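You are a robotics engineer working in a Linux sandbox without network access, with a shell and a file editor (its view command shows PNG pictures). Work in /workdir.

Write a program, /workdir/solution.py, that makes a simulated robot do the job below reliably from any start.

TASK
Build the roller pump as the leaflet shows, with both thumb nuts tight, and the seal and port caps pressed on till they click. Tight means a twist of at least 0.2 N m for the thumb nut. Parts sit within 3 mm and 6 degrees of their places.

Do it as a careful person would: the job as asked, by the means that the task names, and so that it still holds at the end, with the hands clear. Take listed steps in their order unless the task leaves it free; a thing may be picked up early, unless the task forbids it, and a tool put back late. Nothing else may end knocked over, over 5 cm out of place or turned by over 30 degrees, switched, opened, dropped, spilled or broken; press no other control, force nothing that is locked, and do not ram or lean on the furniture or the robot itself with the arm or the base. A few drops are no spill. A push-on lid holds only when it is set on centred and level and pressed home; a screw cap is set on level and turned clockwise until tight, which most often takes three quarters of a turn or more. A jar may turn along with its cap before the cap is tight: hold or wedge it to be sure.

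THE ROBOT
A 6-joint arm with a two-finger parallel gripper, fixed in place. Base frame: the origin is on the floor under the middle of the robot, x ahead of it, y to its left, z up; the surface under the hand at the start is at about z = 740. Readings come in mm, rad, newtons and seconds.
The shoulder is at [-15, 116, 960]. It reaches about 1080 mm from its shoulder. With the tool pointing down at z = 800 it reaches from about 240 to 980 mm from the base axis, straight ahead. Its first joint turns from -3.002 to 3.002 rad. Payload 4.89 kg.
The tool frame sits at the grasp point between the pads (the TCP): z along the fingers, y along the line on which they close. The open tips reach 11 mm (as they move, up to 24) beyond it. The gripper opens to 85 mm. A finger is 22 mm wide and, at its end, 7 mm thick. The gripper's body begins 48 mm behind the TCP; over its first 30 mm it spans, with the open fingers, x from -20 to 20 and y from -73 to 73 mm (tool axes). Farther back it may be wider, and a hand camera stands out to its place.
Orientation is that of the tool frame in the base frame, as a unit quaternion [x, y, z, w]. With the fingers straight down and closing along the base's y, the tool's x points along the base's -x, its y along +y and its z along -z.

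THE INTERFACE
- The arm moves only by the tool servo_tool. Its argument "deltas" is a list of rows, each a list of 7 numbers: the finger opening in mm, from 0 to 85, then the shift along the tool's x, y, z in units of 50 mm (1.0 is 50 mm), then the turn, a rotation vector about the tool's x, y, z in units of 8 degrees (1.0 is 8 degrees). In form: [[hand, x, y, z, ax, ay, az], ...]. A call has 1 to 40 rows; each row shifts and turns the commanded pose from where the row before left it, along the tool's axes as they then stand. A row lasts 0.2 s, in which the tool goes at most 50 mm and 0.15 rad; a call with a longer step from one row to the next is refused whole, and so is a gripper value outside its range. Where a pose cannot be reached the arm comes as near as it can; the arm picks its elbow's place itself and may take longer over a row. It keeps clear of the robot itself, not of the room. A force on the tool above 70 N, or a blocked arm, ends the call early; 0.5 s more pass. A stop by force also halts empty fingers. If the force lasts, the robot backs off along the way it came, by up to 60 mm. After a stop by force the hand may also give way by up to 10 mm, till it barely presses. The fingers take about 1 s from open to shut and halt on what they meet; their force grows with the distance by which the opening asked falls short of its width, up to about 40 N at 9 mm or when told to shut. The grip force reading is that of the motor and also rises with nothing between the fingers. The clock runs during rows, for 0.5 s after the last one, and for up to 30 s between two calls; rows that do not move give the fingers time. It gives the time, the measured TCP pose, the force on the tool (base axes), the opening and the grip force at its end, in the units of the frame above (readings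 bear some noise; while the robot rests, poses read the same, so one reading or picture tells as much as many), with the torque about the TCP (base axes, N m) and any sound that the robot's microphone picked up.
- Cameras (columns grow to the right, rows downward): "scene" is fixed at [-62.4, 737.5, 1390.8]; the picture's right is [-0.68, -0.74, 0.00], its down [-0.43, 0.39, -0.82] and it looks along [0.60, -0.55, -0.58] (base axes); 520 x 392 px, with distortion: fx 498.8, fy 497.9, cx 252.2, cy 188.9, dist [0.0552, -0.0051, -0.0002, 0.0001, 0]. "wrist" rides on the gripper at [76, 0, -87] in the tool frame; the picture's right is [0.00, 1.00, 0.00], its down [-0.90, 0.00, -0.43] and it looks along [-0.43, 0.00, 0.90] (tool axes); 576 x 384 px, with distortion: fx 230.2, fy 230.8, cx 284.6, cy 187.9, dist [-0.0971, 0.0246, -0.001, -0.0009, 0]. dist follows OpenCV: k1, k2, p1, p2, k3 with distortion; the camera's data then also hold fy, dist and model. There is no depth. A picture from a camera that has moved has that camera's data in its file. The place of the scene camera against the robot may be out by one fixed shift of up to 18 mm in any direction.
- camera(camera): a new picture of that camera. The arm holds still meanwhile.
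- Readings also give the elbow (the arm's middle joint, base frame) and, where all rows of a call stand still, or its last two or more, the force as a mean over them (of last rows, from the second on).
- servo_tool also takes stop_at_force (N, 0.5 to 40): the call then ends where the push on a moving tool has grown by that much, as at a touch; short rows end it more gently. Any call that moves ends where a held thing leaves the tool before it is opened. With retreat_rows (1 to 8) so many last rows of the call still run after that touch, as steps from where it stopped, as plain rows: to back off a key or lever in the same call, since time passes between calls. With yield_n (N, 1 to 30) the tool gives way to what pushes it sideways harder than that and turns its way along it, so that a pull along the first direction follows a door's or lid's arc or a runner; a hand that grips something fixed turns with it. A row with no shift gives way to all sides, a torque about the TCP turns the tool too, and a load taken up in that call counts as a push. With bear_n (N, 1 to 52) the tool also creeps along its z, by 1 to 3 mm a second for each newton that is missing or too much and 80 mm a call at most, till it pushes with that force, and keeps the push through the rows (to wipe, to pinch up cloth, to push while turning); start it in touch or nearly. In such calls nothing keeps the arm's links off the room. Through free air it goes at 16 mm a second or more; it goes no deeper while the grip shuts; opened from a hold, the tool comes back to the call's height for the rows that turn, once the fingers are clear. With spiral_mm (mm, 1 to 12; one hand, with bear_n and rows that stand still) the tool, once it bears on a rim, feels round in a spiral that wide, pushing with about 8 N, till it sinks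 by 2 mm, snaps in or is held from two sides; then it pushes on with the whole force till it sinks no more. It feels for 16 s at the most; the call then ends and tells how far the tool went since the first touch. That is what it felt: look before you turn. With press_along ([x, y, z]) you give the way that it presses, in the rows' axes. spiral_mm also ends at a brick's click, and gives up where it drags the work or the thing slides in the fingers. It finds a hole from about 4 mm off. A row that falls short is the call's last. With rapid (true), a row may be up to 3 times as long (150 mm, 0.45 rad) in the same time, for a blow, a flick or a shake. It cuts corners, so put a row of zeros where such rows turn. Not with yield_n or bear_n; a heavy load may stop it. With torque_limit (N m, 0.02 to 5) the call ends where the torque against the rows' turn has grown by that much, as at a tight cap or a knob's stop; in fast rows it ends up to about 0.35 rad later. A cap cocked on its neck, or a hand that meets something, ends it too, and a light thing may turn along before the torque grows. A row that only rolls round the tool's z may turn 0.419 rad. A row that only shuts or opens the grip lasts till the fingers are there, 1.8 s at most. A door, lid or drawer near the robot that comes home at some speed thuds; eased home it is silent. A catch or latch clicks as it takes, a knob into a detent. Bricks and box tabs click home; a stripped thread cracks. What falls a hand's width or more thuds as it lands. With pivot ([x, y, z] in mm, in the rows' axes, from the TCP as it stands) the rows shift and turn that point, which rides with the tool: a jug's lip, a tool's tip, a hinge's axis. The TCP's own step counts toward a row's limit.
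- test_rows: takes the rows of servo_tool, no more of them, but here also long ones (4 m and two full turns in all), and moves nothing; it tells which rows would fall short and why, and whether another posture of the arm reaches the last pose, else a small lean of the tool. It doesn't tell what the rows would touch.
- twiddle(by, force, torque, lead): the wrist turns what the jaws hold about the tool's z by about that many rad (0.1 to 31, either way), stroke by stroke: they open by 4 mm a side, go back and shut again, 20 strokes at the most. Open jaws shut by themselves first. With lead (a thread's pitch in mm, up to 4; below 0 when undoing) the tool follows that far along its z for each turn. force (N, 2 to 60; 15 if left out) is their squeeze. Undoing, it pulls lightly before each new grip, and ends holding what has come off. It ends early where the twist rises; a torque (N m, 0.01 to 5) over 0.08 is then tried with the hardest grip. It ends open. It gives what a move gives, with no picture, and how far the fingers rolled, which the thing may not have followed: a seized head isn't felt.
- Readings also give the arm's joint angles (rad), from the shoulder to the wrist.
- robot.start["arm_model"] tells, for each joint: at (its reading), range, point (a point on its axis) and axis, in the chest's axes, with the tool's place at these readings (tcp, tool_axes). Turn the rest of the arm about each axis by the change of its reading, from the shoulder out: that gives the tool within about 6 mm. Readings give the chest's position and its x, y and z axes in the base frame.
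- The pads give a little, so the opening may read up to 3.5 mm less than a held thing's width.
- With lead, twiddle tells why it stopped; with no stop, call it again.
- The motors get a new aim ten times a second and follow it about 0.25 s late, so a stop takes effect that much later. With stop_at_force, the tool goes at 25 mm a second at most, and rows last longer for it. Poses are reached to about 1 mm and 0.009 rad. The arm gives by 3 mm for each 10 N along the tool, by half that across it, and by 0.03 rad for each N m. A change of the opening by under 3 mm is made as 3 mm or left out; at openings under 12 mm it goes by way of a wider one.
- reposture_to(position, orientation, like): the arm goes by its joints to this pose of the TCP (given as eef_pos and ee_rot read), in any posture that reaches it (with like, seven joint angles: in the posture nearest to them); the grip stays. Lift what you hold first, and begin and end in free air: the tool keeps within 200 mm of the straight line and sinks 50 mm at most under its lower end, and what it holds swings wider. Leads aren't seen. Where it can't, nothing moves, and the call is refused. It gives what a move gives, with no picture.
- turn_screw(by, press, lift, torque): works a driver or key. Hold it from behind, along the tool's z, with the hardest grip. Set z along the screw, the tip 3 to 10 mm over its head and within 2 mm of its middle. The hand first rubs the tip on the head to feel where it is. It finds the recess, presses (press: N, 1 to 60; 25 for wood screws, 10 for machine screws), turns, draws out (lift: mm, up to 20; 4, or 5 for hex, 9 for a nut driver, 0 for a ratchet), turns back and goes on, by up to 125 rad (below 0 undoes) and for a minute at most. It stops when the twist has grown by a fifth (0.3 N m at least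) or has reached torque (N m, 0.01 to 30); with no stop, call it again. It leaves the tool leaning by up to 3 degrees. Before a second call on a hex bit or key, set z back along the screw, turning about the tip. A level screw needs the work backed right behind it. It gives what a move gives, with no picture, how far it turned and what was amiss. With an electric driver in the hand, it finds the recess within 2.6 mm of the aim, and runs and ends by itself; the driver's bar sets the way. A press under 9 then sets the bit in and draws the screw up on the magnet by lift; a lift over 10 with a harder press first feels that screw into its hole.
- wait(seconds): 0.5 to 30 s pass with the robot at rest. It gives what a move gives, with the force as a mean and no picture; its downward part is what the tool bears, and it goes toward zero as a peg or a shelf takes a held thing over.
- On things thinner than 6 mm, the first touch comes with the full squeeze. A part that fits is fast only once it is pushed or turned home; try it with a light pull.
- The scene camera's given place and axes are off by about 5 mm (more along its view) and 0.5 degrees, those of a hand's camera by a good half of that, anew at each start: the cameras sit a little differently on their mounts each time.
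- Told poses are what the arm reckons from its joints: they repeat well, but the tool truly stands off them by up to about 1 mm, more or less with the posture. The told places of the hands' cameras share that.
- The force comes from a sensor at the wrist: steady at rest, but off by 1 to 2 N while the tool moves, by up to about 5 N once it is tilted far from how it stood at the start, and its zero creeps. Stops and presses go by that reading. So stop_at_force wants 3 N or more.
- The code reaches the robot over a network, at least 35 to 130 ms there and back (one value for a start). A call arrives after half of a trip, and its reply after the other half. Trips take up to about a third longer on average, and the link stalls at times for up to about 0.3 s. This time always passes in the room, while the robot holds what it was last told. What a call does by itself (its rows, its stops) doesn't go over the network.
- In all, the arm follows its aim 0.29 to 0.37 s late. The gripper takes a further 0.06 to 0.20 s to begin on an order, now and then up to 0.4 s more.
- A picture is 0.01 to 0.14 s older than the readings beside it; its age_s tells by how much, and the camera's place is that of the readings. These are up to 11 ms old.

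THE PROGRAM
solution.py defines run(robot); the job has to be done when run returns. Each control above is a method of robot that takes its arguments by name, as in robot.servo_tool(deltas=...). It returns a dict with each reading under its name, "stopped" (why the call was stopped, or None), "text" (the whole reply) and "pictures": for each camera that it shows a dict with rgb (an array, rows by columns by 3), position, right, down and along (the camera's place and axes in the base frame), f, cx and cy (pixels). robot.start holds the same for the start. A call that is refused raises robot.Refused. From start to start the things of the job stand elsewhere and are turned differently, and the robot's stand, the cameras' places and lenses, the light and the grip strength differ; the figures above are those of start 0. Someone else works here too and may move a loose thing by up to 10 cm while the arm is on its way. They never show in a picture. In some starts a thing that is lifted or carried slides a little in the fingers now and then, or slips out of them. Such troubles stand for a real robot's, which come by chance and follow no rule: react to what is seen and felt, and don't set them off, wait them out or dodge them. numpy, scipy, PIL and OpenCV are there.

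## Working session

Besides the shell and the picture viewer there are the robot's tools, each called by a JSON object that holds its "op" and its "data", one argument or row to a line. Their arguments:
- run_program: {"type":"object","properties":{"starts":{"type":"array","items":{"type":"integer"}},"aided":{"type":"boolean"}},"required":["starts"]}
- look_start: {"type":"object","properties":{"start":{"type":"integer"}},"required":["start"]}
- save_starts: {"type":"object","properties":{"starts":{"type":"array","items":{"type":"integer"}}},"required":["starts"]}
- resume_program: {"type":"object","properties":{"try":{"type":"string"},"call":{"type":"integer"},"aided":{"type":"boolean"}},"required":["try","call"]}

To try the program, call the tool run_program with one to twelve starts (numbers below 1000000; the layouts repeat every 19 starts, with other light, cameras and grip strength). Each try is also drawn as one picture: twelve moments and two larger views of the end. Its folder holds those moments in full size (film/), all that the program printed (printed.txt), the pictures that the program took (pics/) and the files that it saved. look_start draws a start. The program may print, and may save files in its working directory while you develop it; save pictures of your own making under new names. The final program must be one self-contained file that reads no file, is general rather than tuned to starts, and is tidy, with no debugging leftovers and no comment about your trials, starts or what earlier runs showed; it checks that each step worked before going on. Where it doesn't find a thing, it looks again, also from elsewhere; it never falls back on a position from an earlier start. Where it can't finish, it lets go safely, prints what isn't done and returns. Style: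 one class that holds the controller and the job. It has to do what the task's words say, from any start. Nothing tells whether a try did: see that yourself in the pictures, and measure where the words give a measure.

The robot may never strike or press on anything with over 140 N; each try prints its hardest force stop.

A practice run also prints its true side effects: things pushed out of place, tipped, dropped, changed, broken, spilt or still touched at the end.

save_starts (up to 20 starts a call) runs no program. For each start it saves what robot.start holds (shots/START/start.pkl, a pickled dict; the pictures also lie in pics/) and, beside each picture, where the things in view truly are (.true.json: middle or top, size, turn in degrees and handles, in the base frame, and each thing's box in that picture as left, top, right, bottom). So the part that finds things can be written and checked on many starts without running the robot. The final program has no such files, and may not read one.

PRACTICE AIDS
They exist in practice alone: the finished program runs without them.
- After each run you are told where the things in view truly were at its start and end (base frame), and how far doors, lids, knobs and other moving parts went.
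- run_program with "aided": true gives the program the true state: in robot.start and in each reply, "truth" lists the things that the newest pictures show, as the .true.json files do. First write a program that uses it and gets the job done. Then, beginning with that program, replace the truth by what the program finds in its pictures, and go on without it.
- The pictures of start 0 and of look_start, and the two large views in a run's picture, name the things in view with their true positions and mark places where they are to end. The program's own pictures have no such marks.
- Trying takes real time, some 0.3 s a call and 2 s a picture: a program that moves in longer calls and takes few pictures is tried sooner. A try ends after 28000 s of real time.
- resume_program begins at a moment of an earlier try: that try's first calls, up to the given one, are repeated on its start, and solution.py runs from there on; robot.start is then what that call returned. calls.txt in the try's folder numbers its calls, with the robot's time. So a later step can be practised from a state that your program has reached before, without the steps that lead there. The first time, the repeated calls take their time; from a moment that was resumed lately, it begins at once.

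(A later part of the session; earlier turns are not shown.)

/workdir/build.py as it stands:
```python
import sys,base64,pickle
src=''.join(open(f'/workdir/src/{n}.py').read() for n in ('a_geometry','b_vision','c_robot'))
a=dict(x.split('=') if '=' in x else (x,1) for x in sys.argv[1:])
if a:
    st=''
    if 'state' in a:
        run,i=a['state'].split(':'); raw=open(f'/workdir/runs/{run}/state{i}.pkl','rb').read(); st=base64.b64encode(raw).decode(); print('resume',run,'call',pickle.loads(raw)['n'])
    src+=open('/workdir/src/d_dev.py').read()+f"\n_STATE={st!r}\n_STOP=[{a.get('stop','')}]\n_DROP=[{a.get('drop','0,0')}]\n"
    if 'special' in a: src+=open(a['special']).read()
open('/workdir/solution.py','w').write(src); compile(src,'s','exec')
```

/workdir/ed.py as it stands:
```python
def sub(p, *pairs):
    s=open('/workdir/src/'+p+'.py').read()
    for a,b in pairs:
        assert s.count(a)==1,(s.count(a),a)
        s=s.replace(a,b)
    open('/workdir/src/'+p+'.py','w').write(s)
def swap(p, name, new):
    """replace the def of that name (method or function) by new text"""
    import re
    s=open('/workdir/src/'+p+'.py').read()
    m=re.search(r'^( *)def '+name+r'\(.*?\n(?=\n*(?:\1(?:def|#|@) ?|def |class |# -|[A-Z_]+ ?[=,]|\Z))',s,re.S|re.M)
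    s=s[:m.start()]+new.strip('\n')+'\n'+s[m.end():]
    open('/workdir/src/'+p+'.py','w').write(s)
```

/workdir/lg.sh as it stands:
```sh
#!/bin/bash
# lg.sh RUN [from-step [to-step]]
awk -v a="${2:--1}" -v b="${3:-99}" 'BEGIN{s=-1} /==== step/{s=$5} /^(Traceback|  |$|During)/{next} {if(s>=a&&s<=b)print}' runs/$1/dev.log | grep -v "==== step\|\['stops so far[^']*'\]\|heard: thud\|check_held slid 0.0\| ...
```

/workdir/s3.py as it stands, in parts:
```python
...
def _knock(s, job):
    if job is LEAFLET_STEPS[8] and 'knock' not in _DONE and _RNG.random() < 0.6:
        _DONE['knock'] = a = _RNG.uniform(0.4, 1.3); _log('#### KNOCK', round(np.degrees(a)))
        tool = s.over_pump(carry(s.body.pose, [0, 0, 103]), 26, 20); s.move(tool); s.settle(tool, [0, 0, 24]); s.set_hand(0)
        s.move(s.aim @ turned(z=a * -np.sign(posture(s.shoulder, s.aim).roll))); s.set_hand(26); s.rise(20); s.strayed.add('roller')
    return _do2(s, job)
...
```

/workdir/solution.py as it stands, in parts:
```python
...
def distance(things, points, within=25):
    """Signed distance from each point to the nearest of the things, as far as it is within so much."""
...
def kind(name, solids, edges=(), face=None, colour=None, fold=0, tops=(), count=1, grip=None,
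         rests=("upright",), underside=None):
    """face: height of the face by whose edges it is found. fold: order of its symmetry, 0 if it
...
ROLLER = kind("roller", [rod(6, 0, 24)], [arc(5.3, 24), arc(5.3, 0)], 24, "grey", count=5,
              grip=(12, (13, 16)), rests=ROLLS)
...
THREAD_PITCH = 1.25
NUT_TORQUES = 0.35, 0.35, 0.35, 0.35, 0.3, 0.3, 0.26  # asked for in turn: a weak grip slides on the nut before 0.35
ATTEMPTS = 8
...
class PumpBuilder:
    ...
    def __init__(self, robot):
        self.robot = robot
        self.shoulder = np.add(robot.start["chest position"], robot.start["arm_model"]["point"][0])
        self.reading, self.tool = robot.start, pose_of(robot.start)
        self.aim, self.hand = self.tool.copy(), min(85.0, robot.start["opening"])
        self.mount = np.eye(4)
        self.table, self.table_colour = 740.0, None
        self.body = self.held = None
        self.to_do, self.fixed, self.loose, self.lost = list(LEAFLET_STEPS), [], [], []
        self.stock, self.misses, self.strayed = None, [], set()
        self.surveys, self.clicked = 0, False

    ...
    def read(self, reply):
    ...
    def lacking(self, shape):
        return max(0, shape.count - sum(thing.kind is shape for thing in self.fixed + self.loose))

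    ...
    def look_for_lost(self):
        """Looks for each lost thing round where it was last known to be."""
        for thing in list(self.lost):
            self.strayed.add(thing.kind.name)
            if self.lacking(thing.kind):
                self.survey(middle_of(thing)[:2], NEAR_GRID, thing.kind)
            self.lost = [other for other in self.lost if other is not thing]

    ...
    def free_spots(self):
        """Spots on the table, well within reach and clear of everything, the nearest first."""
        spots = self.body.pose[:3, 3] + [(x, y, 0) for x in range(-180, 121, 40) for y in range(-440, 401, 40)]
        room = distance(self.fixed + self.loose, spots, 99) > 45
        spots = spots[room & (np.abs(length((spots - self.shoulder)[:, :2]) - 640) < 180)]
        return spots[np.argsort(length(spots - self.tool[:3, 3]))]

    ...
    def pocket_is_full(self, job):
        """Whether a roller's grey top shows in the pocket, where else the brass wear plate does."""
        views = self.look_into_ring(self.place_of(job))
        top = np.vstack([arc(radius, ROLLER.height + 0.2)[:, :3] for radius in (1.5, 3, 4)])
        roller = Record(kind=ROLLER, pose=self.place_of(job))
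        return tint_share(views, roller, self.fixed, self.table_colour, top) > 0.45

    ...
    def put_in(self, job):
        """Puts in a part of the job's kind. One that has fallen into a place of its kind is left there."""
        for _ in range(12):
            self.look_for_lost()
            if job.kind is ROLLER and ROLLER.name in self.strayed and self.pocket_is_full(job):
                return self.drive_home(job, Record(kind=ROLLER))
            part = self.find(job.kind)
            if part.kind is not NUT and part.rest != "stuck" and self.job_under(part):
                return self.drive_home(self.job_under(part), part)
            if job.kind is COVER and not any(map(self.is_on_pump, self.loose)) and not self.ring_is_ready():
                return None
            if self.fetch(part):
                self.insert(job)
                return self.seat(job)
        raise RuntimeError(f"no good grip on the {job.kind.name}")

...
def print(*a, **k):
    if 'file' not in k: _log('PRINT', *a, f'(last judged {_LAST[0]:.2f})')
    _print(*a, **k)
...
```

```bash
cd /workdir && python3 build.py && cp -r src cache/src_032; for r in runs/032_*; do echo "$r snaps $(awk '/step 16/{f=1} f' $r/dev.log | grep -c 'heard.*snap') twiddles $(grep -c 'reply twiddle' $r/dev.log) lastz $(grep 'reply twiddle' $r/dev.log | sed 's/.*rolled: \([0-9.]*\).*, \([0-9.]*\)\]\].*/\1@\2/' | tr '\n' ' ')"; done; W=190 ./lg.sh 032_start88 3 4 | head -40
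```

```text
runs/032_start71 snaps 3 twiddles 6 lastz 18.151@854.3 15.708@852.4 7.348@851.6 18.326@855.4 15.708@851.2 4.189@851.3 
runs/032_start75 snaps 3 twiddles 8 lastz 18.326@857.6 15.708@852.6 7.348@852.0 4.136@851.3 0.017@852.4 18.326@857.7 15.533@854.1 3.979@853.0 
runs/032_start83 snaps 3 twiddles 6 lastz 18.326@856.3 15.708@853.8 4.206@851.7 18.326@856.1 15.708@853.8 4.049@851.9 
runs/032_start86 snaps 3 twiddles 6 lastz 18.326@857.8 15.708@855.4 3.944@853.5 18.326@855.7 15.708@855.3 3.508@852.7 
runs/032_start87 snaps 3 twiddles 7 lastz 18.326@857.4 15.708@852.9 4.346@851.0 18.326@857.1 15.708@853.1 4.887@852.6 0.471@851.3 
runs/032_start88 snaps 3 twiddles 6 lastz 18.151@855.5 15.708@854.1 7.016@852.6 18.326@857.4 15.708@854.1 4.363@853.4 
runs/032_start89 snaps 3 twiddles 6 lastz 18.5@857.2 15.708@852.8 4.328@852.1 18.5@856.9 15.708@853.7 3.892@851.9 
runs/032_start90 snaps 3 twiddles 9 lastz 18.151@857.9 15.708@853.2 5.271@852.4 6.109@853.1 18.85@855.9 15.708@854.1 8.221@852.9 5.393@852.1 0.017@852.2 
runs/032_start91 snaps 3 twiddles 6 lastz 18.5@857.0 15.708@852.0 3.735@852.0 18.5@857.6 15.708@853.3 3.543@853.0 
runs/032_start92 snaps 3 twiddles 7 lastz 18.151@856.6 15.708@853.0 3.91@852.7 18.5@855.2 15.708@852.8 8.639@851.2 5.149@850.5 
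runs/032_start93 snaps 3 twiddles 8 lastz 18.151@855.7 15.708@853.3 4.346@853.0 2.234@852.0 18.326@857.3 15.708@853.5 4.084@852.3 2.112@852.2 
runs/032_start94 snaps 3 twiddles 8 lastz 18.326@857.3 15.708@853.1 7.33@854.0 3.91@853.3 18.326@856.2 15.708@854.0 7.33@851.8 2.932@854.7 
[243] plan_grip wear plate [608 13 756] 0.92 lean 0 w 55 +16 tool in thing [-0 -0 19.7]
[251] pick share 0.98 w 54.8 offset [-0.3 0 20.3]
[252] LOST wear plate at [113 -72 130] in body; body [760 250]
[252] PRINT the wear plate slipped (last judged 0.98)
[273] look_closer wear plate askew [672 98 750] 0.84 tilt 11 (truth d [-0 0 1] tilt 13)
[277] look_closer seal lying [648 138 753] 0.37 tilt 90
[277] survey [688 137] 6 spots for wear plate, 15 loose, lacking ['seal']: roller [873 216 752] 0.46 | roller [851 428 752] 0.45 | wear plate askew [672 98 750] 0.84
[293] look_closer roller lying [644 28 752] 0.16 tilt 90 (truth d [ 74 214 8] tilt 0)
[297] look_closer roller [719 343 760] 0.08 tilt 0 (truth d [ -1 -101 -0] tilt 0)
[301] look_closer roller lying [858 -31 758] 0.06 tilt 90 (truth d [ 15 247 -6] tilt 0)
[301] survey [654 131] 6 spots for seal, 14 loose, lacking ['seal', 'roller']: roller [873 216 752] 0.46 | roller [851 428 752] 0.45 | wear plate askew [672 98 750] 0.84
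[301] plan_grip wear plate askew [672 98 750] 0.84 lean 10 w 55.0 +10.0 tool in thing [-1.1 -0 19.6]
[310] pick share 0.77 w 55.2 offset [-0.2 -0 19.7]
[320] look_closer wear plate [619 169 742] 0.41 tilt 0 (truth d [-0 1 7] tilt 15)
[320] set_down lost 2
[336] look_closer seal [651 135 747] 0.70 tilt 0
[340] look_closer roller [824 261 752] 0.50 tilt 0 (truth d [ 0 -0 -0] tilt 0)
[348] look_closer roller askew [718 242 768] 0.00 tilt 6 (truth d [ 0 -0 -8] tilt 0)
[356] look_closer roller askew [718 453 773] 0.21 tilt 17 (truth d [134 -26 -21] tilt 0)
[364] look_closer roller askew [746 282 824] 0.12 tilt 9 (truth d [-28 -40 -64] tilt 0)
[364] survey [824 261] 6 spots for roller, 15 loose, lacking ['wear plate']: roller [873 216 752] 0.46 | roller [852 428 752] 0.45 | roller [824 261 752] 0.50
[384] look_closer wear plate askew [619 169 748] 0.84 tilt 14 (truth d [-0 1 1] tilt 15)
[384] survey [619 169] 6 spots for wear plate, 16 loose, lacking []: roller [873 216 752] 0.46 | roller [852 428 752] 0.45 | roller [824 261 752] 0.50 | wear plate askew [619 169 748] 0.84
[384] plan_grip wear plate askew [619 169 748] 0.84 NONE
[384] plan_grip seal [651 135 747] 0.70 lean 9 w 26 +16 tool in thing [ -0.2 -11 27.8]
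[396] pick share 0.93 w 25.6 offset [-6.6 -0 29.1]
[406] look_closer seal [580 250 747] 0.96 tilt 0
[406] plan_grip wear plate askew [619 169 748] 0.84 NONE
[411] drag True wear plate askew [581 160 748] 0.84 F [-0.4, -0.5, -0.2]
[427] look_closer wear plate [585 160 742] 0.92 tilt 0 (truth d [-0 0 -0] tilt 0)
[427] survey [581 160] 6 spots for wear plate, 16 loose, lacking []: roller [873 216 752] 0.46 | roller [852 428 752] 0.45 | roller [824 261 752] 0.50
[427] plan_grip wear plate [585 160 742] 0.92 lean 0 w 55 +16 tool in thing [-0 0 20.5]
[435] pick share 0.90 w 54.8 offset [-0.6 0 20.4]
[439] insert foot 38.4 (release 38) off [0.9 0.6] F [-0.3, -0.2, -1.7]
[449] feel_top 42.2 for 42.4
[450] plan_grip cam ring [ 728 -257 752] 0.96 lean 0 w 55 +16 tool in thing [ 0 -0 30.2]
[458] pick share 0.95 w 54.8 offset [ 0.2 -0 30.5]
[460] check_held slid 4.6 truth d [-0.5 0.3 1.1] tilt 0
[468] insert foot 43.1 (release 42) off [0.4 0.4] F [-0.1, -0.3, -1.1]
[478] feel_top 66.2 for 67.1
```

```bash
cd /workdir && W=170 ./lg.sh 032_start90 6 10 | grep -v "look_into_ring\|insert foot\|pick share" | head -40
```

```text
[279] plan_grip roller [552 373 752] 0.90 lean 0 w 12 +16 tool in thing [ 4.8 1.3 37.4]
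[289] LOST roller at [-36 -59 168] in body; body [760 200]
[289] PRINT the roller slipped (last judged 0.64)
[306] look_closer roller lying [653 264 746] 0.67 tilt 90 (truth d [-0 1 -0] tilt 90)
[306] survey [700 240] 6 spots for roller, 13 loose, lacking []: roller [805 283 760] 0.49 | roller lying [653 264 746] 0.67
[308] pocket_is_full False
[308] plan_grip roller [525 309 752] 0.89 lean 0 w 12 +16 tool in thing [ 4.7 1.6 37.4]
[319] PRINT the fingers missed the roller (last judged 0.67)
[338] look_closer roller [545 264 752] 0.43 tilt 0 (truth d [-0 0 -0] tilt 0)
[346] look_closer roller askew [712 318 753] 0.15 tilt 28 (truth d [-59 -53 -7] tilt 90)
[354] look_closer roller askew [725 119 774] 0.08 tilt 90 (truth d [-72 146 -28] tilt 90)
[362] look_closer roller askew [731 139 813] 0.14 tilt 31 (truth d [-78 126 -67] tilt 90)
[362] survey [524 309] 6 spots for roller, 13 loose, lacking []: roller [805 283 760] 0.49 | roller lying [653 265 746] 0.67 | roller [545 264 752] 0.43
[364] pocket_is_full False
[364] plan_grip roller lying [653 265 746] 0.67 lean 45 w 12 +16 tool in thing [-18.9 8.1 25.3]
[383] look_closer roller [661 279 752] 0.57 tilt 0 (truth d [-1 1 -0] tilt 180)
[385] pocket_is_full False
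[385] plan_grip roller [844 520 752] 0.66 lean 17 w 12 +16 tool in thing [-2.1 -1.3 37.8]
[407] look_closer roller [579 520 752] 0.70 tilt 0 (truth d [-0 0 -0] tilt 0)
[409] pocket_is_full False
[409] plan_grip roller [579 520 752] 0.70 lean 0 w 12 +16 tool in thing [ 3.4 3.6 37.4]
[431] pocket_is_full True
[433] pocket_is_full False
[433] plan_grip roller [808 500 752] 0.65 lean 0 w 12 +16 tool in thing [ 7.5 0.1 37.4]
[455] pocket_is_full True
[457] pocket_is_full False
[457] plan_grip roller [661 279 752] 0.57 lean 0 w 12 +16 tool in thing [ 0.7 4.9 37.4]
[483] pocket_is_full True
[485] pocket_is_full False
[485] plan_grip roller [805 283 760] 0.49 lean 0 w 12 +16 tool in thing [ 5 -0 37.4]
[504] pocket_is_full True
[506] pocket_is_full False
[506] plan_grip roller [545 264 752] 0.43 lean 0 w 12 +16 tool in thing [ 5 0.3 37.4]
[528] pocket_is_full True
```

```bash
cd /workdir && cat > e.py <<'EOF'
from ed import *
sub('c_robot',
('self.stock, self.misses, self.strayed = None, [], set()','self.stock, self.misses, self.strayed = None, [], []'),
('self.strayed.add(thing.kind.name)','self.strayed.append(thing)'),
('''            if job.kind is ROLLER and ROLLER.name in self.strayed and self.pocket_is_full(job):
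''','''            strayed = any(thing.kind is job.kind for thing in self.strayed)
            if job.kind is ROLLER and strayed and self.pocket_is_full(job):
'''),
('''        """Spots on the table, well within reach and clear of everything, the nearest first."""
''','''        """Spots on the table, well within reach, clear of everything and of where a missing part was last seen;
        the nearest first."""
'''),
('''        room = distance(self.fixed + self.loose, spots, 99) > 45
''','''        missing = [thing for thing in self.strayed if self.lacking(thing.kind) > (thing.kind is self.held.thing.kind)]
        room = (distance(self.fixed + self.loose, spots, 99) > 45) & (distance(missing, spots, 99) > 75)
'''),
('# asked for in turn: a weak grip slides on the nut before 0.35','# N m, round by round; less if the fingers only slide'))
EOF
python3 e.py; sed -i "s/s.strayed.add('roller')/s.strayed.append(Record(kind=ROLLER, pose=s.body.pose))/" s3.py; python3 build.py; awk 'length>120{print FNR": "length}' solution.py; grep -n "#" solution.py | grep -v "# ---" | cut -c1-170; grep -n "print(\|open(" solution.py; grep -c "^class " solution.py; rm -rf cache/src_033; cp -r src cache/src_033
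```

```text
367:SURE, LIKELY, FAINT = 0.62, 0.41, 0.27  # shares of a thing's edges that show in the pictures
368:ODDS = {"inverted": 0.95, "askew": 0.9}  # rests that need more proof than the others
369:VIVID = 2  # tints bear less grain than brightness, so their edges count for so much more
370:TINTS = {  # ranges of log(red / green), log(green / blue) and log(green), each against the table's
686:        share *= 0.86  # its underside has no edge that its top lacks
839:NUT_TORQUES = 0.35, 0.35, 0.35, 0.35, 0.3, 0.3, 0.26  # N m, round by round; less if the fingers only slide
841:MOUNT_SLACK = 4, 4, 3, 0.01, 0.01, 0.01  # how far the wrist camera may sit off its told pose
842:NEAR_GRID = (-75, 75), (-130, 0, 130)  # spots of a search: how far ahead of its middle, and how far aside
1688:                print(f"{trouble}; trying again")
1720:                print(trouble)
1723:    def lower_and_open(self):
1737:            print("The pump is built.")
1739:            print(f"Stopped: {trouble}. Not put in: {', '.join(job.kind.name for job in self.to_do)}.")
1
```

{"op": "run_program", "data": {
  "starts": [105,106,107,108,109,110,111,112,113,114,115,116],
  "aided": false
}}

```text
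start 105: the program ran to its end; ended at 1683 s after 651 calls; force stops 0; side effects: none; picture: runs/033_start105/film.png
truly, at the start (base frame, mm): bronze bushing middle [425.0, 434.0, 747.0], turned 127.0 degrees; pump dowel middle [541.0, 532.0, 773.0], turned -77.0 degrees; pump dowel middle [580.0, 360.0, 773.0], turned -77.0 degrees; pump rotor middle [750.0, 356.0, 782.0], turned -37.0 degrees; pump roller middle [472.0, 549.0, 752.0], turned -99.0 degrees; pump roller middle [696.0, 603.0, 752.0], turned -84.0 degrees; pump roller middle [581.0, 264.0, 752.0], turned 39.0 degrees; pump roller middle [634.0, 607.0, 752.0], turned 91.0 degrees; pump roller middle [730.0, 446.0, 752.0], turned 161.0 degrees; brass wear plate middle [579.0, -37.0, 756.0], turned -95.0 degrees; cam ring middle [473.0, 62.0, 752.0], turned -99.0 degrees; pump cover middle [743.0, -12.0, 748.0], turned -103.0 degrees; thick washer middle [571.0, -129.0, 756.0], turned -95.0 degrees; thick washer middle [567.0, -179.0, 756.0], turned -95.0 degrees; thumb nut middle [760.0, 245.0, 747.0], turned -19.0 degrees; port cap middle [767.0, -135.0, 749.0], turned 57.0 degrees
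truly, at the end (base frame, mm): pump dowel middle [641.0, 167.0, 790.0], turned -128.0 degrees; pump dowel middle [641.0, 233.0, 789.0], turned -67.0 degrees; pump rotor middle [660.0, 200.0, 808.0], turned -17.0 degrees; brass wear plate middle [660.0, 200.0, 780.0], turned -90.0 degrees; cam ring middle [660.0, 200.0, 794.0], turned -90.0 degrees; pump cover middle [660.0, 200.0, 814.0], turned -90.0 degrees; thick washer middle [661.0, 156.0, 820.0], turned -56.0 degrees; thumb nut middle [660.0, 244.0, 829.0], turned -37.0 degrees; port cap middle [660.0, 284.0, 795.0], turned 147.0 degrees; thumb nut middle [660.0, 156.0, 829.0], turned 41.0 degrees; port cap middle [660.0, 116.0, 795.0], turned 107.0 degrees; shaft seal middle [660.0, 200.0, 825.0], turned 42.0 degrees; parts board middle [562.0, 446.0, 750.0], turned -77.0 degrees; leaflet middle [960.0, 158.0, 873.0], turned -101.0 degrees; plate rest middle [576.0, -86.0, 747.0], turned -95.0 degrees
The pump is built.

start 106: the program ran to its end; ended at 1588 s after 633 calls; force stops 0; side effects: none; picture: runs/033_start106/film.png
truly, at the start (base frame, mm): bronze bushing middle [551.0, 332.0, 747.0], turned 92.0 degrees; pump dowel middle [650.0, 513.0, 773.0], turned -90.0 degrees; pump dowel middle [650.0, 337.0, 773.0], turned -90.0 degrees; pump rotor middle [811.0, 471.0, 782.0], turned 85.0 degrees; pump roller middle [535.0, 294.0, 752.0], turned 157.0 degrees; pump roller middle [539.0, 544.0, 752.0], turned -177.0 degrees; pump roller middle [788.0, 338.0, 752.0], turned -166.0 degrees; pump roller middle [758.0, 347.0, 752.0], turned 113.0 degrees; pump roller middle [470.0, 322.0, 752.0], turned -178.0 degrees; brass wear plate middle [533.0, -48.0, 756.0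], turned -85.0 degrees; cam ring middle [745.0, -98.0, 752.0], turned -103.0 degrees; pump cover middle [818.0, 242.0, 748.0], turned -73.0 degrees; thick washer middle [541.0, -140.0, 756.0], turned -85.0 degrees; thick washer middle [546.0, -189.0, 756.0], turned -85.0 degrees; thumb nut middle [614.0, 14.0, 747.0], turned 83.0 degrees; port cap middle [597.0, -275.0, 749.0], turned 148.0 degrees
truly, at the end (base frame, mm): pump dowel middle [691.0, 117.0, 789.0], turned -149.0 degrees; pump dowel middle [691.0, 183.0, 789.0], turned -80.0 degrees; pump rotor middle [710.0, 150.0, 808.0], turned 53.0 degrees; brass wear plate middle [711.0, 150.0, 780.0], turned -90.0 degrees; cam ring middle [710.0, 150.0, 794.0], turned -90.0 degrees; pump cover middle [710.0, 150.0, 814.0], turned -90.0 degrees; thick washer middle [710.0, 106.0, 820.0], turned -60.0 degrees; thumb nut middle [710.0, 194.0, 829.0], turned 99.0 degrees; port cap middle [710.0, 234.0, 795.0], turned -102.0 degrees; thumb nut middle [710.0, 106.0, 829.0], turned -2.0 degrees; port cap middle [710.0, 66.0, 795.0], turned 156.0 degrees; shaft seal middle [710.0, 150.0, 825.0], turned 82.0 degrees; parts board middle [652.0, 425.0, 750.0], turned -90.0 degrees; leaflet middle [984.0, 150.0, 873.0], turned -92.0 degrees; plate rest middle [541.0, -99.0, 747.0], turned -86.0 degrees
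the wear plate slipped; trying again
The pump is built.

start 107: the program ran to its end; ended at 1848 s after 782 calls; force stops 0; side effects: none; picture: runs/033_start107/film.png
truly, at the start (base frame, mm): bronze bushing middle [520.0, 284.0, 747.0], turned -152.0 degrees; pump dowel middle [762.0, 591.0, 773.0], turned -87.0 degrees; pump dowel middle [770.0, 415.0, 773.0], turned -87.0 degrees; pump rotor middle [708.0, 665.0, 782.0], turned -9.0 degrees; pump roller middle [852.0, 427.0, 752.0], turned -140.0 degrees; pump roller middle [589.0, 368.0, 752.0], turned 125.0 degrees; pump roller middle [718.0, 242.0, 760.0], turned -110.0 degrees; pump roller middle [873.0, 216.0, 752.0], turned -9.0 degrees; pump roller middle [824.0, 261.0, 752.0], turned 135.0 degrees; brass wear plate middle [609.0, 13.0, 756.0], turned -97.0 degrees; cam ring middle [728.0, -256.0, 752.0], turned 37.0 degrees; pump cover middle [876.0, -33.0, 748.0], turned 1.0 degrees; thick washer middle [597.0, -78.0, 756.0], turned -97.0 degrees; thick washer middle [591.0, -128.0, 756.0], turned -97.0 degrees; thumb nut middle [629.0, 283.0, 747.0], turned -84.0 degrees; port cap middle [732.0, -113.0, 749.0], turned -41.0 degrees
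truly, at the end (base frame, mm): pump dowel middle [741.0, 283.0, 789.0], turned -97.0 degrees; pump dowel middle [741.0, 217.0, 789.0], turned -137.0 degrees; pump rotor middle [760.0, 250.0, 808.0], turned -18.0 degrees; brass wear plate middle [760.0, 250.0, 780.0], turned -90.0 degrees; cam ring middle [760.0, 250.0, 794.0], turned -90.0 degrees; pump cover middle [760.0, 250.0, 814.0], turned -90.0 degrees; thick washer middle [760.0, 294.0, 820.0], turned -75.0 degrees; thick washer middle [760.0, 206.0, 820.0], turned -77.0 degrees; thumb nut middle [760.0, 294.0, 829.0], turned -92.0 degrees; port cap middle [760.0, 334.0, 795.0], turned 49.0 degrees; thumb nut middle [760.0, 206.0, 829.0], turned -143.0 degrees; port cap middle [760.0, 166.0, 795.0], turned -150.0 degrees; shaft seal middle [760.0, 250.0, 825.0], turned 102.0 degrees; parts board middle [768.0, 503.0, 750.0], turned -87.0 degrees; leaflet middle [1026.0, 341.0, 873.0], turned -86.0 degrees
the roller isn't where it was; trying again
the cover slipped; trying again
the thumb nut slipped; trying again
The pump is built.

start 108: the program ran to its end; ended at 2006 s after 818 calls; force stops 0; side effects: none; picture: runs/033_start108/film.png
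truly, at the start (base frame, mm): bronze bushing middle [734.0, 544.0, 747.0], turned 66.0 degrees; pump dowel middle [800.0, 463.0, 773.0], turned -90.0 degrees; pump dowel middle [800.0, 287.0, 773.0], turned -90.0 degrees; pump rotor middle [665.0, 469.0, 782.0], turned 110.0 degrees; pump roller middle [755.0, 167.0, 752.0], turned -81.0 degrees; pump roller middle [902.0, 494.0, 752.0], turned -121.0 degrees; pump roller middle [923.0, 208.0, 752.0], turned 134.0 degrees; pump roller middle [740.0, 31.0, 752.0], turned 47.0 degrees; pump roller middle [694.0, 402.0, 752.0], turned 134.0 degrees; brass wear plate middle [684.0, -97.0, 756.0], turned -69.0 degrees; cam ring middle [720.0, 106.0, 752.0], turned -12.0 degrees; pump cover middle [1080.0, -123.0, 748.0], turned 93.0 degrees; thick washer middle [717.0, -183.0, 756.0], turned -69.0 degrees; thick washer middle [734.0, -230.0, 756.0], turned -69.0 degrees; thumb nut middle [848.0, -348.0, 747.0], turned 21.0 degrees; port cap middle [845.0, -140.0, 749.0], turned -77.0 degrees
truly, at the end (base frame, mm): pump dowel middle [841.0, 133.0, 789.0], turned -80.0 degrees; pump dowel middle [841.0, 67.0, 789.0], turned -130.0 degrees; pump rotor middle [860.0, 100.0, 808.0], turned 53.0 degrees; brass wear plate middle [860.0, 100.0, 780.0], turned -90.0 degrees; cam ring middle [861.0, 100.0, 794.0], turned -90.0 degrees; pump cover middle [860.0, 100.0, 814.0], turned -90.0 degrees; thick washer middle [860.0, 56.0, 820.0], turned -70.0 degrees; thumb nut middle [860.0, 56.0, 829.0], turned 45.0 degrees; port cap middle [860.0, 16.0, 795.0], turned -127.0 degrees; thumb nut middle [860.0, 144.0, 829.0], turned -40.0 degrees; port cap middle [860.0, 184.0, 795.0], turned -68.0 degrees; shaft seal middle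 [860.0, 100.0, 825.0], turned 138.0 degrees; parts board middle [802.0, 375.0, 750.0], turned -90.0 degrees; leaflet middle [1129.0, 213.0, 873.0], turned -94.0 degrees; plate rest middle [702.0, -144.0, 747.0], turned -69.0 degrees
the port cap slipped; trying again
The pump is built.

start 109: the program ran to its end; ended at 1722 s after 683 calls; force stops 0; side effects: none; picture: runs/033_start109/film.png
truly, at the start (base frame, mm): bronze bushing middle [610.0, 549.0, 747.0], turned 58.0 degrees; pump dowel middle [724.0, 580.0, 773.0], turned -89.0 degrees; pump dowel middle [727.0, 404.0, 773.0], turned -89.0 degrees; pump rotor middle [587.0, 303.0, 782.0], turned 171.0 degrees; pump roller middle [524.0, 309.0, 752.0], turned -114.0 degrees; pump roller middle [552.0, 373.0, 752.0], turned 113.0 degrees; pump roller middle [808.0, 501.0, 752.0], turned -37.0 degrees; pump roller middle [805.0, 283.0, 760.0], turned -66.0 degrees; pump roller middle [843.0, 520.0, 752.0], turned -130.0 degrees; brass wear plate middle [591.0, -24.0, 756.0], turned -75.0 degrees; cam ring middle [884.0, -188.0, 752.0], turned -87.0 degrees; pump cover middle [599.0, 183.0, 748.0], turned 79.0 degrees; thick washer middle [615.0, -113.0, 756.0], turned -75.0 degrees; thick washer middle [628.0, -161.0, 756.0], turned -75.0 degrees; thumb nut middle [781.0, -55.0, 747.0], turned 17.0 degrees; port cap middle [707.0, -309.0, 749.0], turned 7.0 degrees
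truly, at the end (base frame, mm): pump dowel middle [741.0, 233.0, 789.0], turned -89.0 degrees; pump dowel middle [741.0, 167.0, 790.0], turned -151.0 degrees; pump rotor middle [760.0, 200.0, 808.0], turned 124.0 degrees; brass wear plate middle [760.0, 200.0, 780.0], turned -90.0 degrees; cam ring middle [761.0, 200.0, 794.0], turned -90.0 degrees; pump cover middle [760.0, 200.0, 814.0], turned -90.0 degrees; thick washer middle [760.0, 157.0, 820.0], turned -76.0 degrees; thumb nut middle [760.0, 156.0, 829.0], turned 33.0 degrees; port cap middle [760.0, 284.0, 795.0], turned 108.0 degrees; thumb nut middle [760.0, 244.0, 829.0], turned -81.0 degrees; port cap middle [760.0, 116.0, 795.0], turned -157.0 degrees; shaft seal middle [760.0, 200.0, 825.0], turned 116.0 degrees; leaflet middle [993.0, 197.0, 873.0], turned -77.0 degrees; parts board middle [727.0, 492.0, 750.0], turned -89.0 degrees; plate rest middle [604.0, -71.0, 747.0], turned -75.0 degrees
the thumb nut isn't where it was; trying again
The pump is built.

start 110: the program ran to its end; ended at 1737 s after 660 calls; force stops 0; side effects: none; picture: runs/033_start110/film.png
truly, at the start (base frame, mm): bronze bushing middle [869.0, 124.0, 747.0], turned -88.0 degrees; pump dowel middle [737.0, 401.0, 773.0], turned -72.0 degrees; pump dowel middle [790.0, 233.0, 773.0], turned -72.0 degrees; pump rotor middle [575.0, 315.0, 782.0], turned -122.0 degrees; pump roller middle [722.0, 52.0, 760.0], turned -27.0 degrees; pump roller middle [858.0, 158.0, 752.0], turned -48.0 degrees; pump roller middle [616.0, 404.0, 752.0], turned 132.0 degrees; pump roller middle [832.0, 91.0, 746.0], turned -88.0 degrees; pump roller middle [876.0, 245.0, 752.0], turned -102.0 degrees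; brass wear plate middle [587.0, -247.0, 756.0], turned -86.0 degrees; cam ring middle [738.0, -205.0, 752.0], turned 87.0 degrees; pump cover middle [610.0, -64.0, 748.0], turned 51.0 degrees; thick washer middle [593.0, -339.0, 756.0], turned -86.0 degrees; thick washer middle [596.0, -389.0, 756.0], turned -86.0 degrees; thumb nut middle [867.0, -319.0, 747.0], turned 102.0 degrees; port cap middle [635.0, -472.0, 749.0], turned 165.0 degrees
truly, at the end (base frame, mm): pump dowel middle [741.0, 33.0, 789.0], turned -62.0 degrees; pump dowel middle [741.0, -33.0, 789.0], turned -122.0 degrees; pump rotor middle [761.0, 0.0, 808.0], turned -162.0 degrees; brass wear plate middle [760.0, 0.0, 780.0], turned -90.0 degrees; cam ring middle [760.0, 0.0, 794.0], turned -90.0 degrees; pump cover middle [760.0, 0.0, 814.0], turned -90.0 degrees; thick washer middle [760.0, -44.0, 820.0], turned -57.0 degrees; thumb nut middle [760.0, -44.0, 829.0], turned 119.0 degrees; port cap middle [760.0, 84.0, 795.0], turned 144.0 degrees; thumb nut middle [760.0, 44.0, 829.0], turned -61.0 degrees; port cap middle [760.0, -84.0, 795.0], turned 46.0 degrees; shaft seal middle [760.0, 0.0, 825.0], turned 12.0 degrees; parts board middle [765.0, 318.0, 750.0], turned -72.0 degrees; leaflet middle [1058.0, -12.0, 873.0], turned -85.0 degrees
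The pump is built.

start 111: the program ran to its end; ended at 1707 s after 663 calls; force stops 0; side effects: none; picture: runs/033_start111/film.png
truly, at the start (base frame, mm): bronze bushing middle [489.0, 248.0, 759.0], turned -118.0 degrees; pump dowel middle [650.0, 563.0, 773.0], turned -90.0 degrees; pump dowel middle [650.0, 387.0, 773.0], turned -90.0 degrees; pump rotor middle [522.0, 374.0, 782.0], turned 158.0 degrees; pump roller middle [761.0, 407.0, 752.0], turned -126.0 degrees; pump roller middle [623.0, 609.0, 752.0], turned -160.0 degrees; pump roller middle [823.0, 242.0, 752.0], turned 32.0 degrees; pump roller middle [514.0, 607.0, 752.0], turned 75.0 degrees; pump roller middle [494.0, 135.0, 752.0], turned -149.0 degrees; brass wear plate middle [678.0, -53.0, 756.0], turned -116.0 degrees; cam ring middle [617.0, 142.0, 752.0], turned -97.0 degrees; pump cover middle [514.0, 231.0, 748.0], turned -67.0 degrees; thick washer middle [638.0, -136.0, 756.0], turned -116.0 degrees; thick washer middle [616.0, -181.0, 756.0], turned -116.0 degrees; thumb nut middle [718.0, -281.0, 747.0], turned -168.0 degrees; port cap middle [501.0, 77.0, 749.0], turned -91.0 degrees
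truly, at the end (base frame, mm): pump dowel middle [691.0, 167.0, 789.0], turned -160.0 degrees; pump dowel middle [691.0, 233.0, 789.0], turned -80.0 degrees; pump rotor middle [710.0, 200.0, 808.0], turned 126.0 degrees; brass wear plate middle [710.0, 200.0, 780.0], turned -90.0 degrees; cam ring middle [710.0, 200.0, 794.0], turned -90.0 degrees; pump cover middle [710.0, 200.0, 814.0], turned -90.0 degrees; thumb nut middle [710.0, 244.0, 829.0], turned -139.0 degrees; port cap middle [710.0, 116.0, 795.0], turned -21.0 degrees; thumb nut middle [710.0, 156.0, 829.0], turned -74.0 degrees; port cap middle [710.0, 284.0, 795.0], turned -15.0 degrees; shaft seal middle [710.0, 200.0, 825.0], turned -39.0 degrees; parts board middle [652.0, 475.0, 750.0], turned -90.0 degrees; leaflet middle [1015.0, 185.0, 873.0], turned -108.0 degrees; plate rest middle [656.0, -98.0, 747.0], turned -116.0 degrees
the roller isn't where it was; trying again
The pump is built.

start 112: the program ran to its end; ended at 1651 s after 659 calls; force stops 0; side effects: none; picture: runs/033_start112/film.png
truly, at the start (base frame, mm): bronze bushing middle [418.0, 282.0, 747.0], turned 81.0 degrees; pump dowel middle [701.0, 588.0, 773.0], turned -114.0 degrees; pump dowel middle [629.0, 427.0, 773.0], turned -114.0 degrees; pump rotor middle [472.0, 431.0, 782.0], turned -90.0 degrees; pump roller middle [464.0, 321.0, 752.0], turned 119.0 degrees; pump roller middle [615.0, 204.0, 760.0], turned -64.0 degrees; pump roller middle [529.0, 633.0, 752.0], turned 10.0 degrees; pump roller middle [480.0, 492.0, 752.0], turned -113.0 degrees; pump roller middle [787.0, 265.0, 752.0], turned 112.0 degrees; brass wear plate middle [480.0, -48.0, 756.0], turned -87.0 degrees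; cam ring middle [683.0, -35.0, 752.0], turned 70.0 degrees; pump cover middle [761.0, 149.0, 748.0], turned 109.0 degrees; thick washer middle [485.0, -140.0, 756.0], turned -87.0 degrees; thick washer middle [487.0, -189.0, 756.0], turned -87.0 degrees; thumb nut middle [635.0, -167.0, 747.0], turned -130.0 degrees; port cap middle [698.0, -153.0, 749.0], turned 127.0 degrees
truly, at the end (base frame, mm): pump dowel middle [641.0, 167.0, 789.0], turned -174.0 degrees; pump dowel middle [641.0, 233.0, 789.0], turned -104.0 degrees; pump rotor middle [660.0, 201.0, 808.0], turned -89.0 degrees; brass wear plate middle [660.0, 200.0, 780.0], turned -90.0 degrees; cam ring middle [660.0, 200.0, 794.0], turned -90.0 degrees; pump cover middle [660.0, 200.0, 814.0], turned -90.0 degrees; thick washer middle [660.0, 156.0, 820.0], turned -75.0 degrees; thumb nut middle [660.0, 156.0, 829.0], turned -109.0 degrees; port cap middle [660.0, 284.0, 795.0], turned -133.0 degrees; thumb nut middle [660.0, 244.0, 829.0], turned 14.0 degrees; port cap middle [660.0, 116.0, 795.0], turned 120.0 degrees; shaft seal middle [660.0, 200.0, 825.0], turned 112.0 degrees; parts board middle [667.0, 507.0, 750.0], turned -114.0 degrees; leaflet middle [946.0, 286.0, 873.0], turned -98.0 degrees
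the roller isn't where it was; trying again
The pump is built.

start 113: the program ran to its end; ended at 1909 s after 771 calls; force stops 0; side effects: none; picture: runs/033_start113/film.png
truly, at the start (base frame, mm): bronze bushing middle [726.0, 293.0, 747.0], turned -130.0 degrees; pump dowel middle [754.0, 567.0, 773.0], turned -90.0 degrees; pump dowel middle [754.0, 391.0, 773.0], turned -90.0 degrees; pump rotor middle [694.0, 198.0, 782.0], turned 56.0 degrees; pump roller middle [739.0, 326.0, 746.0], turned 88.0 degrees; pump roller middle [760.0, 628.0, 752.0], turned -100.0 degrees; pump roller middle [914.0, 279.0, 752.0], turned 100.0 degrees; pump roller middle [702.0, 627.0, 752.0], turned -14.0 degrees; pump roller middle [602.0, 388.0, 752.0], turned -15.0 degrees; brass wear plate middle [617.0, 43.0, 756.0], turned -83.0 degrees; cam ring middle [720.0, 14.0, 752.0], turned -91.0 degrees; pump cover middle [818.0, -231.0, 748.0], turned -105.0 degrees; thick washer middle [628.0, -49.0, 756.0], turned -83.0 degrees; thick washer middle [635.0, -98.0, 756.0], turned -83.0 degrees; thumb nut middle [917.0, 11.0, 747.0], turned 135.0 degrees; port cap middle [722.0, -130.0, 749.0], turned -69.0 degrees
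truly, at the end (base frame, mm): pump dowel middle [791.0, 233.0, 789.0], turned -81.0 degrees; pump dowel middle [791.0, 167.0, 789.0], turned -131.0 degrees; pump rotor middle [810.0, 199.0, 808.0], turned 53.0 degrees; brass wear plate middle [810.0, 200.0, 780.0], turned -90.0 degrees; cam ring middle [810.0, 200.0, 794.0], turned -90.0 degrees; pump cover middle [810.0, 200.0, 814.0], turned -90.0 degrees; thick washer middle [810.0, 156.0, 820.0], turned -60.0 degrees; thumb nut middle [810.0, 244.0, 829.0], turned 145.0 degrees; port cap middle [810.0, 116.0, 795.0], turned -119.0 degrees; thumb nut middle [810.0, 156.0, 829.0], turned -159.0 degrees; port cap middle [810.0, 284.0, 795.0], turned 36.0 degrees; shaft seal middle [810.0, 200.0, 825.0], turned 53.0 degrees; parts board middle [756.0, 479.0, 750.0], turned -90.0 degrees; leaflet middle [1071.0, 211.0, 873.0], turned -94.0 degrees; plate rest middle [624.0, -6.0, 747.0], turned -83.0 degrees
the dowel slipped; trying again
the roller slipped; trying again
the thumb nut slipped; trying again
The pump is built.

start 114: the program ran to its end; ended at 2219 s after 902 calls; force stops 0; side effects: none; picture: runs/033_start114/film.png
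truly, at the start (base frame, mm): bronze bushing middle [574.0, 346.0, 747.0], turned -155.0 degrees; pump dowel middle [549.0, 618.0, 773.0], turned -94.0 degrees; pump dowel middle [538.0, 442.0, 773.0], turned -94.0 degrees; pump rotor middle [494.0, 323.0, 782.0], turned 94.0 degrees; pump roller middle [440.0, 491.0, 752.0], turned -131.0 degrees; pump roller middle [419.0, 260.0, 752.0], turned -16.0 degrees; pump roller middle [700.0, 292.0, 760.0], turned 7.0 degrees; pump roller middle [622.0, 442.0, 752.0], turned 127.0 degrees; pump roller middle [537.0, 249.0, 752.0], turned 115.0 degrees; brass wear plate middle [507.0, 37.0, 756.0], turned -87.0 degrees; cam ring middle [617.0, 16.0, 752.0], turned -99.0 degrees; pump cover middle [726.0, 13.0, 748.0], turned 47.0 degrees; thick washer middle [512.0, -55.0, 756.0], turned -87.0 degrees; thick washer middle [515.0, -105.0, 756.0], turned -87.0 degrees; thumb nut middle [431.0, -62.0, 747.0], turned 146.0 degrees; port cap middle [752.0, 188.0, 749.0], turned 123.0 degrees
truly, at the end (base frame, mm): pump dowel middle [641.0, 217.0, 789.0], turned -164.0 degrees; pump dowel middle [641.0, 283.0, 789.0], turned 104.0 degrees; pump rotor middle [660.0, 250.0, 808.0], turned 54.0 degrees; brass wear plate middle [660.0, 251.0, 780.0], turned -90.0 degrees; cam ring middle [660.0, 251.0, 794.0], turned -90.0 degrees; pump cover middle [660.0, 250.0, 814.0], turned -90.0 degrees; thick washer middle [660.0, 206.0, 820.0], turned -63.0 degrees; thumb nut middle [660.0, 206.0, 829.0], turned 165.0 degrees; port cap middle [660.0, 334.0, 795.0], turned -177.0 degrees; thumb nut middle [660.0, 294.0, 829.0], turned 136.0 degrees; port cap middle [660.0, 166.0, 795.0], turned -65.0 degrees; shaft seal middle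 [660.0, 250.0, 825.0], turned 26.0 degrees; parts board middle [546.0, 530.0, 750.0], turned -94.0 degrees; leaflet middle [955.0, 309.0, 873.0], turned -88.0 degrees; plate rest middle [510.0, -14.0, 747.0], turned -87.0 degrees
the dowel slipped; trying again
the dowel slipped; trying again
the roller isn't where it was; trying again
The pump is built.

start 115: the program ran to its end; ended at 2060 s after 745 calls; force stops 0; side effects: none; picture: runs/033_start115/film.png
truly, at the start (base frame, mm): bronze bushing middle [596.0, 280.0, 747.0], turned 131.0 degrees; pump dowel middle [691.0, 515.0, 773.0], turned -94.0 degrees; pump dowel middle [678.0, 339.0, 773.0], turned -94.0 degrees; pump rotor middle [728.0, 219.0, 759.0], turned 78.0 degrees; pump roller middle [496.0, 478.0, 752.0], turned -127.0 degrees; pump roller middle [475.0, 180.0, 752.0], turned -62.0 degrees; pump roller middle [437.0, 262.0, 752.0], turned 115.0 degrees; pump roller middle [603.0, 605.0, 752.0], turned 66.0 degrees; pump roller middle [747.0, 173.0, 752.0], turned -111.0 degrees; brass wear plate middle [490.0, -96.0, 756.0], turned -99.0 degrees; cam ring middle [477.0, 59.0, 752.0], turned -147.0 degrees; pump cover middle [736.0, -167.0, 748.0], turned 72.0 degrees; thick washer middle [475.0, -187.0, 756.0], turned -99.0 degrees; thick washer middle [467.0, -236.0, 756.0], turned -99.0 degrees; thumb nut middle [513.0, -370.0, 747.0], turned 176.0 degrees; port cap middle [524.0, 167.0, 749.0], turned -85.0 degrees
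truly, at the end (base frame, mm): pump dowel middle [641.0, 183.0, 789.0], turned -97.0 degrees; pump dowel middle [641.0, 117.0, 789.0], turned -134.0 degrees; pump rotor middle [660.0, 151.0, 808.0], turned -91.0 degrees; brass wear plate middle [660.0, 150.0, 780.0], turned -90.0 degrees; cam ring middle [660.0, 150.0, 794.0], turned -90.0 degrees; pump cover middle [660.0, 150.0, 814.0], turned -90.0 degrees; thick washer middle [660.0, 106.0, 820.0], turned -81.0 degrees; thumb nut middle [660.0, 106.0, 829.0], turned -149.0 degrees; port cap middle [660.0, 66.0, 795.0], turned 130.0 degrees; thumb nut middle [660.0, 194.0, 829.0], turned 150.0 degrees; port cap middle [660.0, 234.0, 795.0], turned -29.0 degrees; shaft seal middle [660.0, 150.0, 825.0], turned -20.0 degrees; parts board middle [686.0, 427.0, 750.0], turned -94.0 degrees; leaflet middle [930.0, 257.0, 873.0], turned -99.0 degrees
the rotor slipped; trying again
the port cap slipped; trying again
The pump is built.

start 116: the program ran to its end; ended at 1838 s after 779 calls; force stops 0; side effects: none; picture: runs/033_start116/film.png
truly, at the start (base frame, mm): bronze bushing middle [633.0, 609.0, 747.0], turned 28.0 degrees; pump dowel middle [611.0, 546.0, 773.0], turned -94.0 degrees; pump dowel middle [598.0, 371.0, 773.0], turned -94.0 degrees; pump rotor middle [811.0, 269.0, 782.0], turned 145.0 degrees; pump roller middle [675.0, 622.0, 752.0], turned -91.0 degrees; pump roller middle [777.0, 134.0, 746.0], turned 80.0 degrees; pump roller middle [642.0, 193.0, 752.0], turned -101.0 degrees; pump roller middle [501.0, 151.0, 752.0], turned 57.0 degrees; pump roller middle [571.0, 319.0, 752.0], turned -156.0 degrees; brass wear plate middle [552.0, -10.0, 756.0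], turned -93.0 degrees; cam ring middle [691.0, 0.0, 752.0], turned 162.0 degrees; pump cover middle [778.0, -245.0, 748.0], turned -9.0 degrees; thick washer middle [548.0, -102.0, 756.0], turned -93.0 degrees; thick washer middle [545.0, -152.0, 756.0], turned -93.0 degrees; thumb nut middle [642.0, 254.0, 747.0], turned -134.0 degrees; port cap middle [830.0, -58.0, 749.0], turned -27.0 degrees
truly, at the end (base frame, mm): pump dowel middle [691.0, 233.0, 789.0], turned -95.0 degrees; pump dowel middle [691.0, 167.0, 789.0], turned -144.0 degrees; pump rotor middle [710.0, 200.0, 808.0], turned 126.0 degrees; brass wear plate middle [710.0, 200.0, 780.0], turned -90.0 degrees; cam ring middle [710.0, 201.0, 794.0], turned -90.0 degrees; pump cover middle [710.0, 200.0, 814.0], turned -90.0 degrees; thick washer middle [710.0, 244.0, 820.0], turned -63.0 degrees; thick washer middle [710.0, 156.0, 820.0], turned -60.0 degrees; thumb nut middle [710.0, 244.0, 829.0], turned -141.0 degrees; port cap middle [710.0, 284.0, 795.0], turned 108.0 degrees; thumb nut middle [710.0, 156.0, 829.0], turned 162.0 degrees; port cap middle [710.0, 116.0, 795.0], turned 49.0 degrees; shaft seal middle [710.0, 200.0, 825.0], turned 134.0 degrees; parts board middle [606.0, 458.0, 750.0], turned -94.0 degrees; leaflet middle [980.0, 181.0, 873.0], turned -90.0 degrees; plate rest middle [550.0, -60.0, 747.0], turned -93.0 degrees
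the roller slipped; trying again
the port cap slipped; trying again
The pump is built.
```

```bash
cd /workdir && wc -l solution.py && python3 -c "import ast;t=ast.parse(open('solution.py').read());print([n.name for n in t.body if isinstance(n,(ast.ClassDef,))]);print([n.name for n in t.body if isinstance(n,(ast.FunctionDef,))])" && grep -nE "open\(|truth|pickle|imwrite|np\.save|np\.load|\.save\(" solution.py | head; ls runs | tail -14; ls runs/033_start114; for d in runs/033_*; do echo "== $d"; tail -n 8 $d/printed.txt; done
```

```text
1744 solution.py
['PumpBuilder']
['shifted', 'turned', 'inverse', 'carry', 'rotation_of', 'yaw_of', 'wrapped', 'pose_of', 'length', 'unit', 'apart', 'box', 'rod', 'line', 'arc', 'oblong', 'star', 'solid_distance', 'solid_between', 'skin', 'distance', 'kind', 'plate', 'rest_pose', 'ways_to_rest', 'middle_of', 'points_of', 'tip_reach', 'tips_at', 'pinch', 'faces_of', 'squared_up', 'hand_solids', 'hand_kind', 'posture', 'between', 'make_view', 'project', 'sample', 'visible', 'free_pixels', 'outline', 'match_edges', 'fit', 'colours', 'tint_share', 'sheen', 'edge_field', 'plan_view', 'scan', 'nearest_views', 'has_tint', 'best_views', 'is_double', 'judge', 'look_alikes', 'identify', 'floors', 'is_over', 'overlap', 'distinct', 'likely_rests', 'detect', 'is_supported', 'level_off', 'detect_askew', 'step', 'run']
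1723:    def lower_and_open(self):
032_start93
032_start94
033_start105
033_start106
033_start107
033_start108
033_start109
033_start110
033_start111
033_start112
033_start113
033_start114
033_start115
033_start116
calls.txt
film
film.png
pics
printed.txt
solution.py
== runs/033_start105
The pump is built.
== runs/033_start106
the wear plate slipped; trying again
The pump is built.
== runs/033_start107
the roller isn't where it was; trying again
the cover slipped; trying again
the thumb nut slipped; trying again
The pump is built.
== runs/033_start108
the port cap slipped; trying again
The pump is built.
== runs/033_start109
the thumb nut isn't where it was; trying again
The pump is built.
== runs/033_start110
The pump is built.
== runs/033_start111
the roller isn't where it was; trying again
The pump is built.
== runs/033_start112
the roller isn't where it was; trying again
The pump is built.
== runs/033_start113
the dowel slipped; trying again
the roller slipped; trying again
the thumb nut slipped; trying again
The pump is built.
== runs/033_start114
the dowel slipped; trying again
the dowel slipped; trying again
the roller isn't where it was; trying again
The pump is built.
== runs/033_start115
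the rotor slipped; trying again
the port cap slipped; trying again
The pump is built.
== runs/033_start116
the roller slipped; trying again
the port cap slipped; trying again
The pump is built.
```

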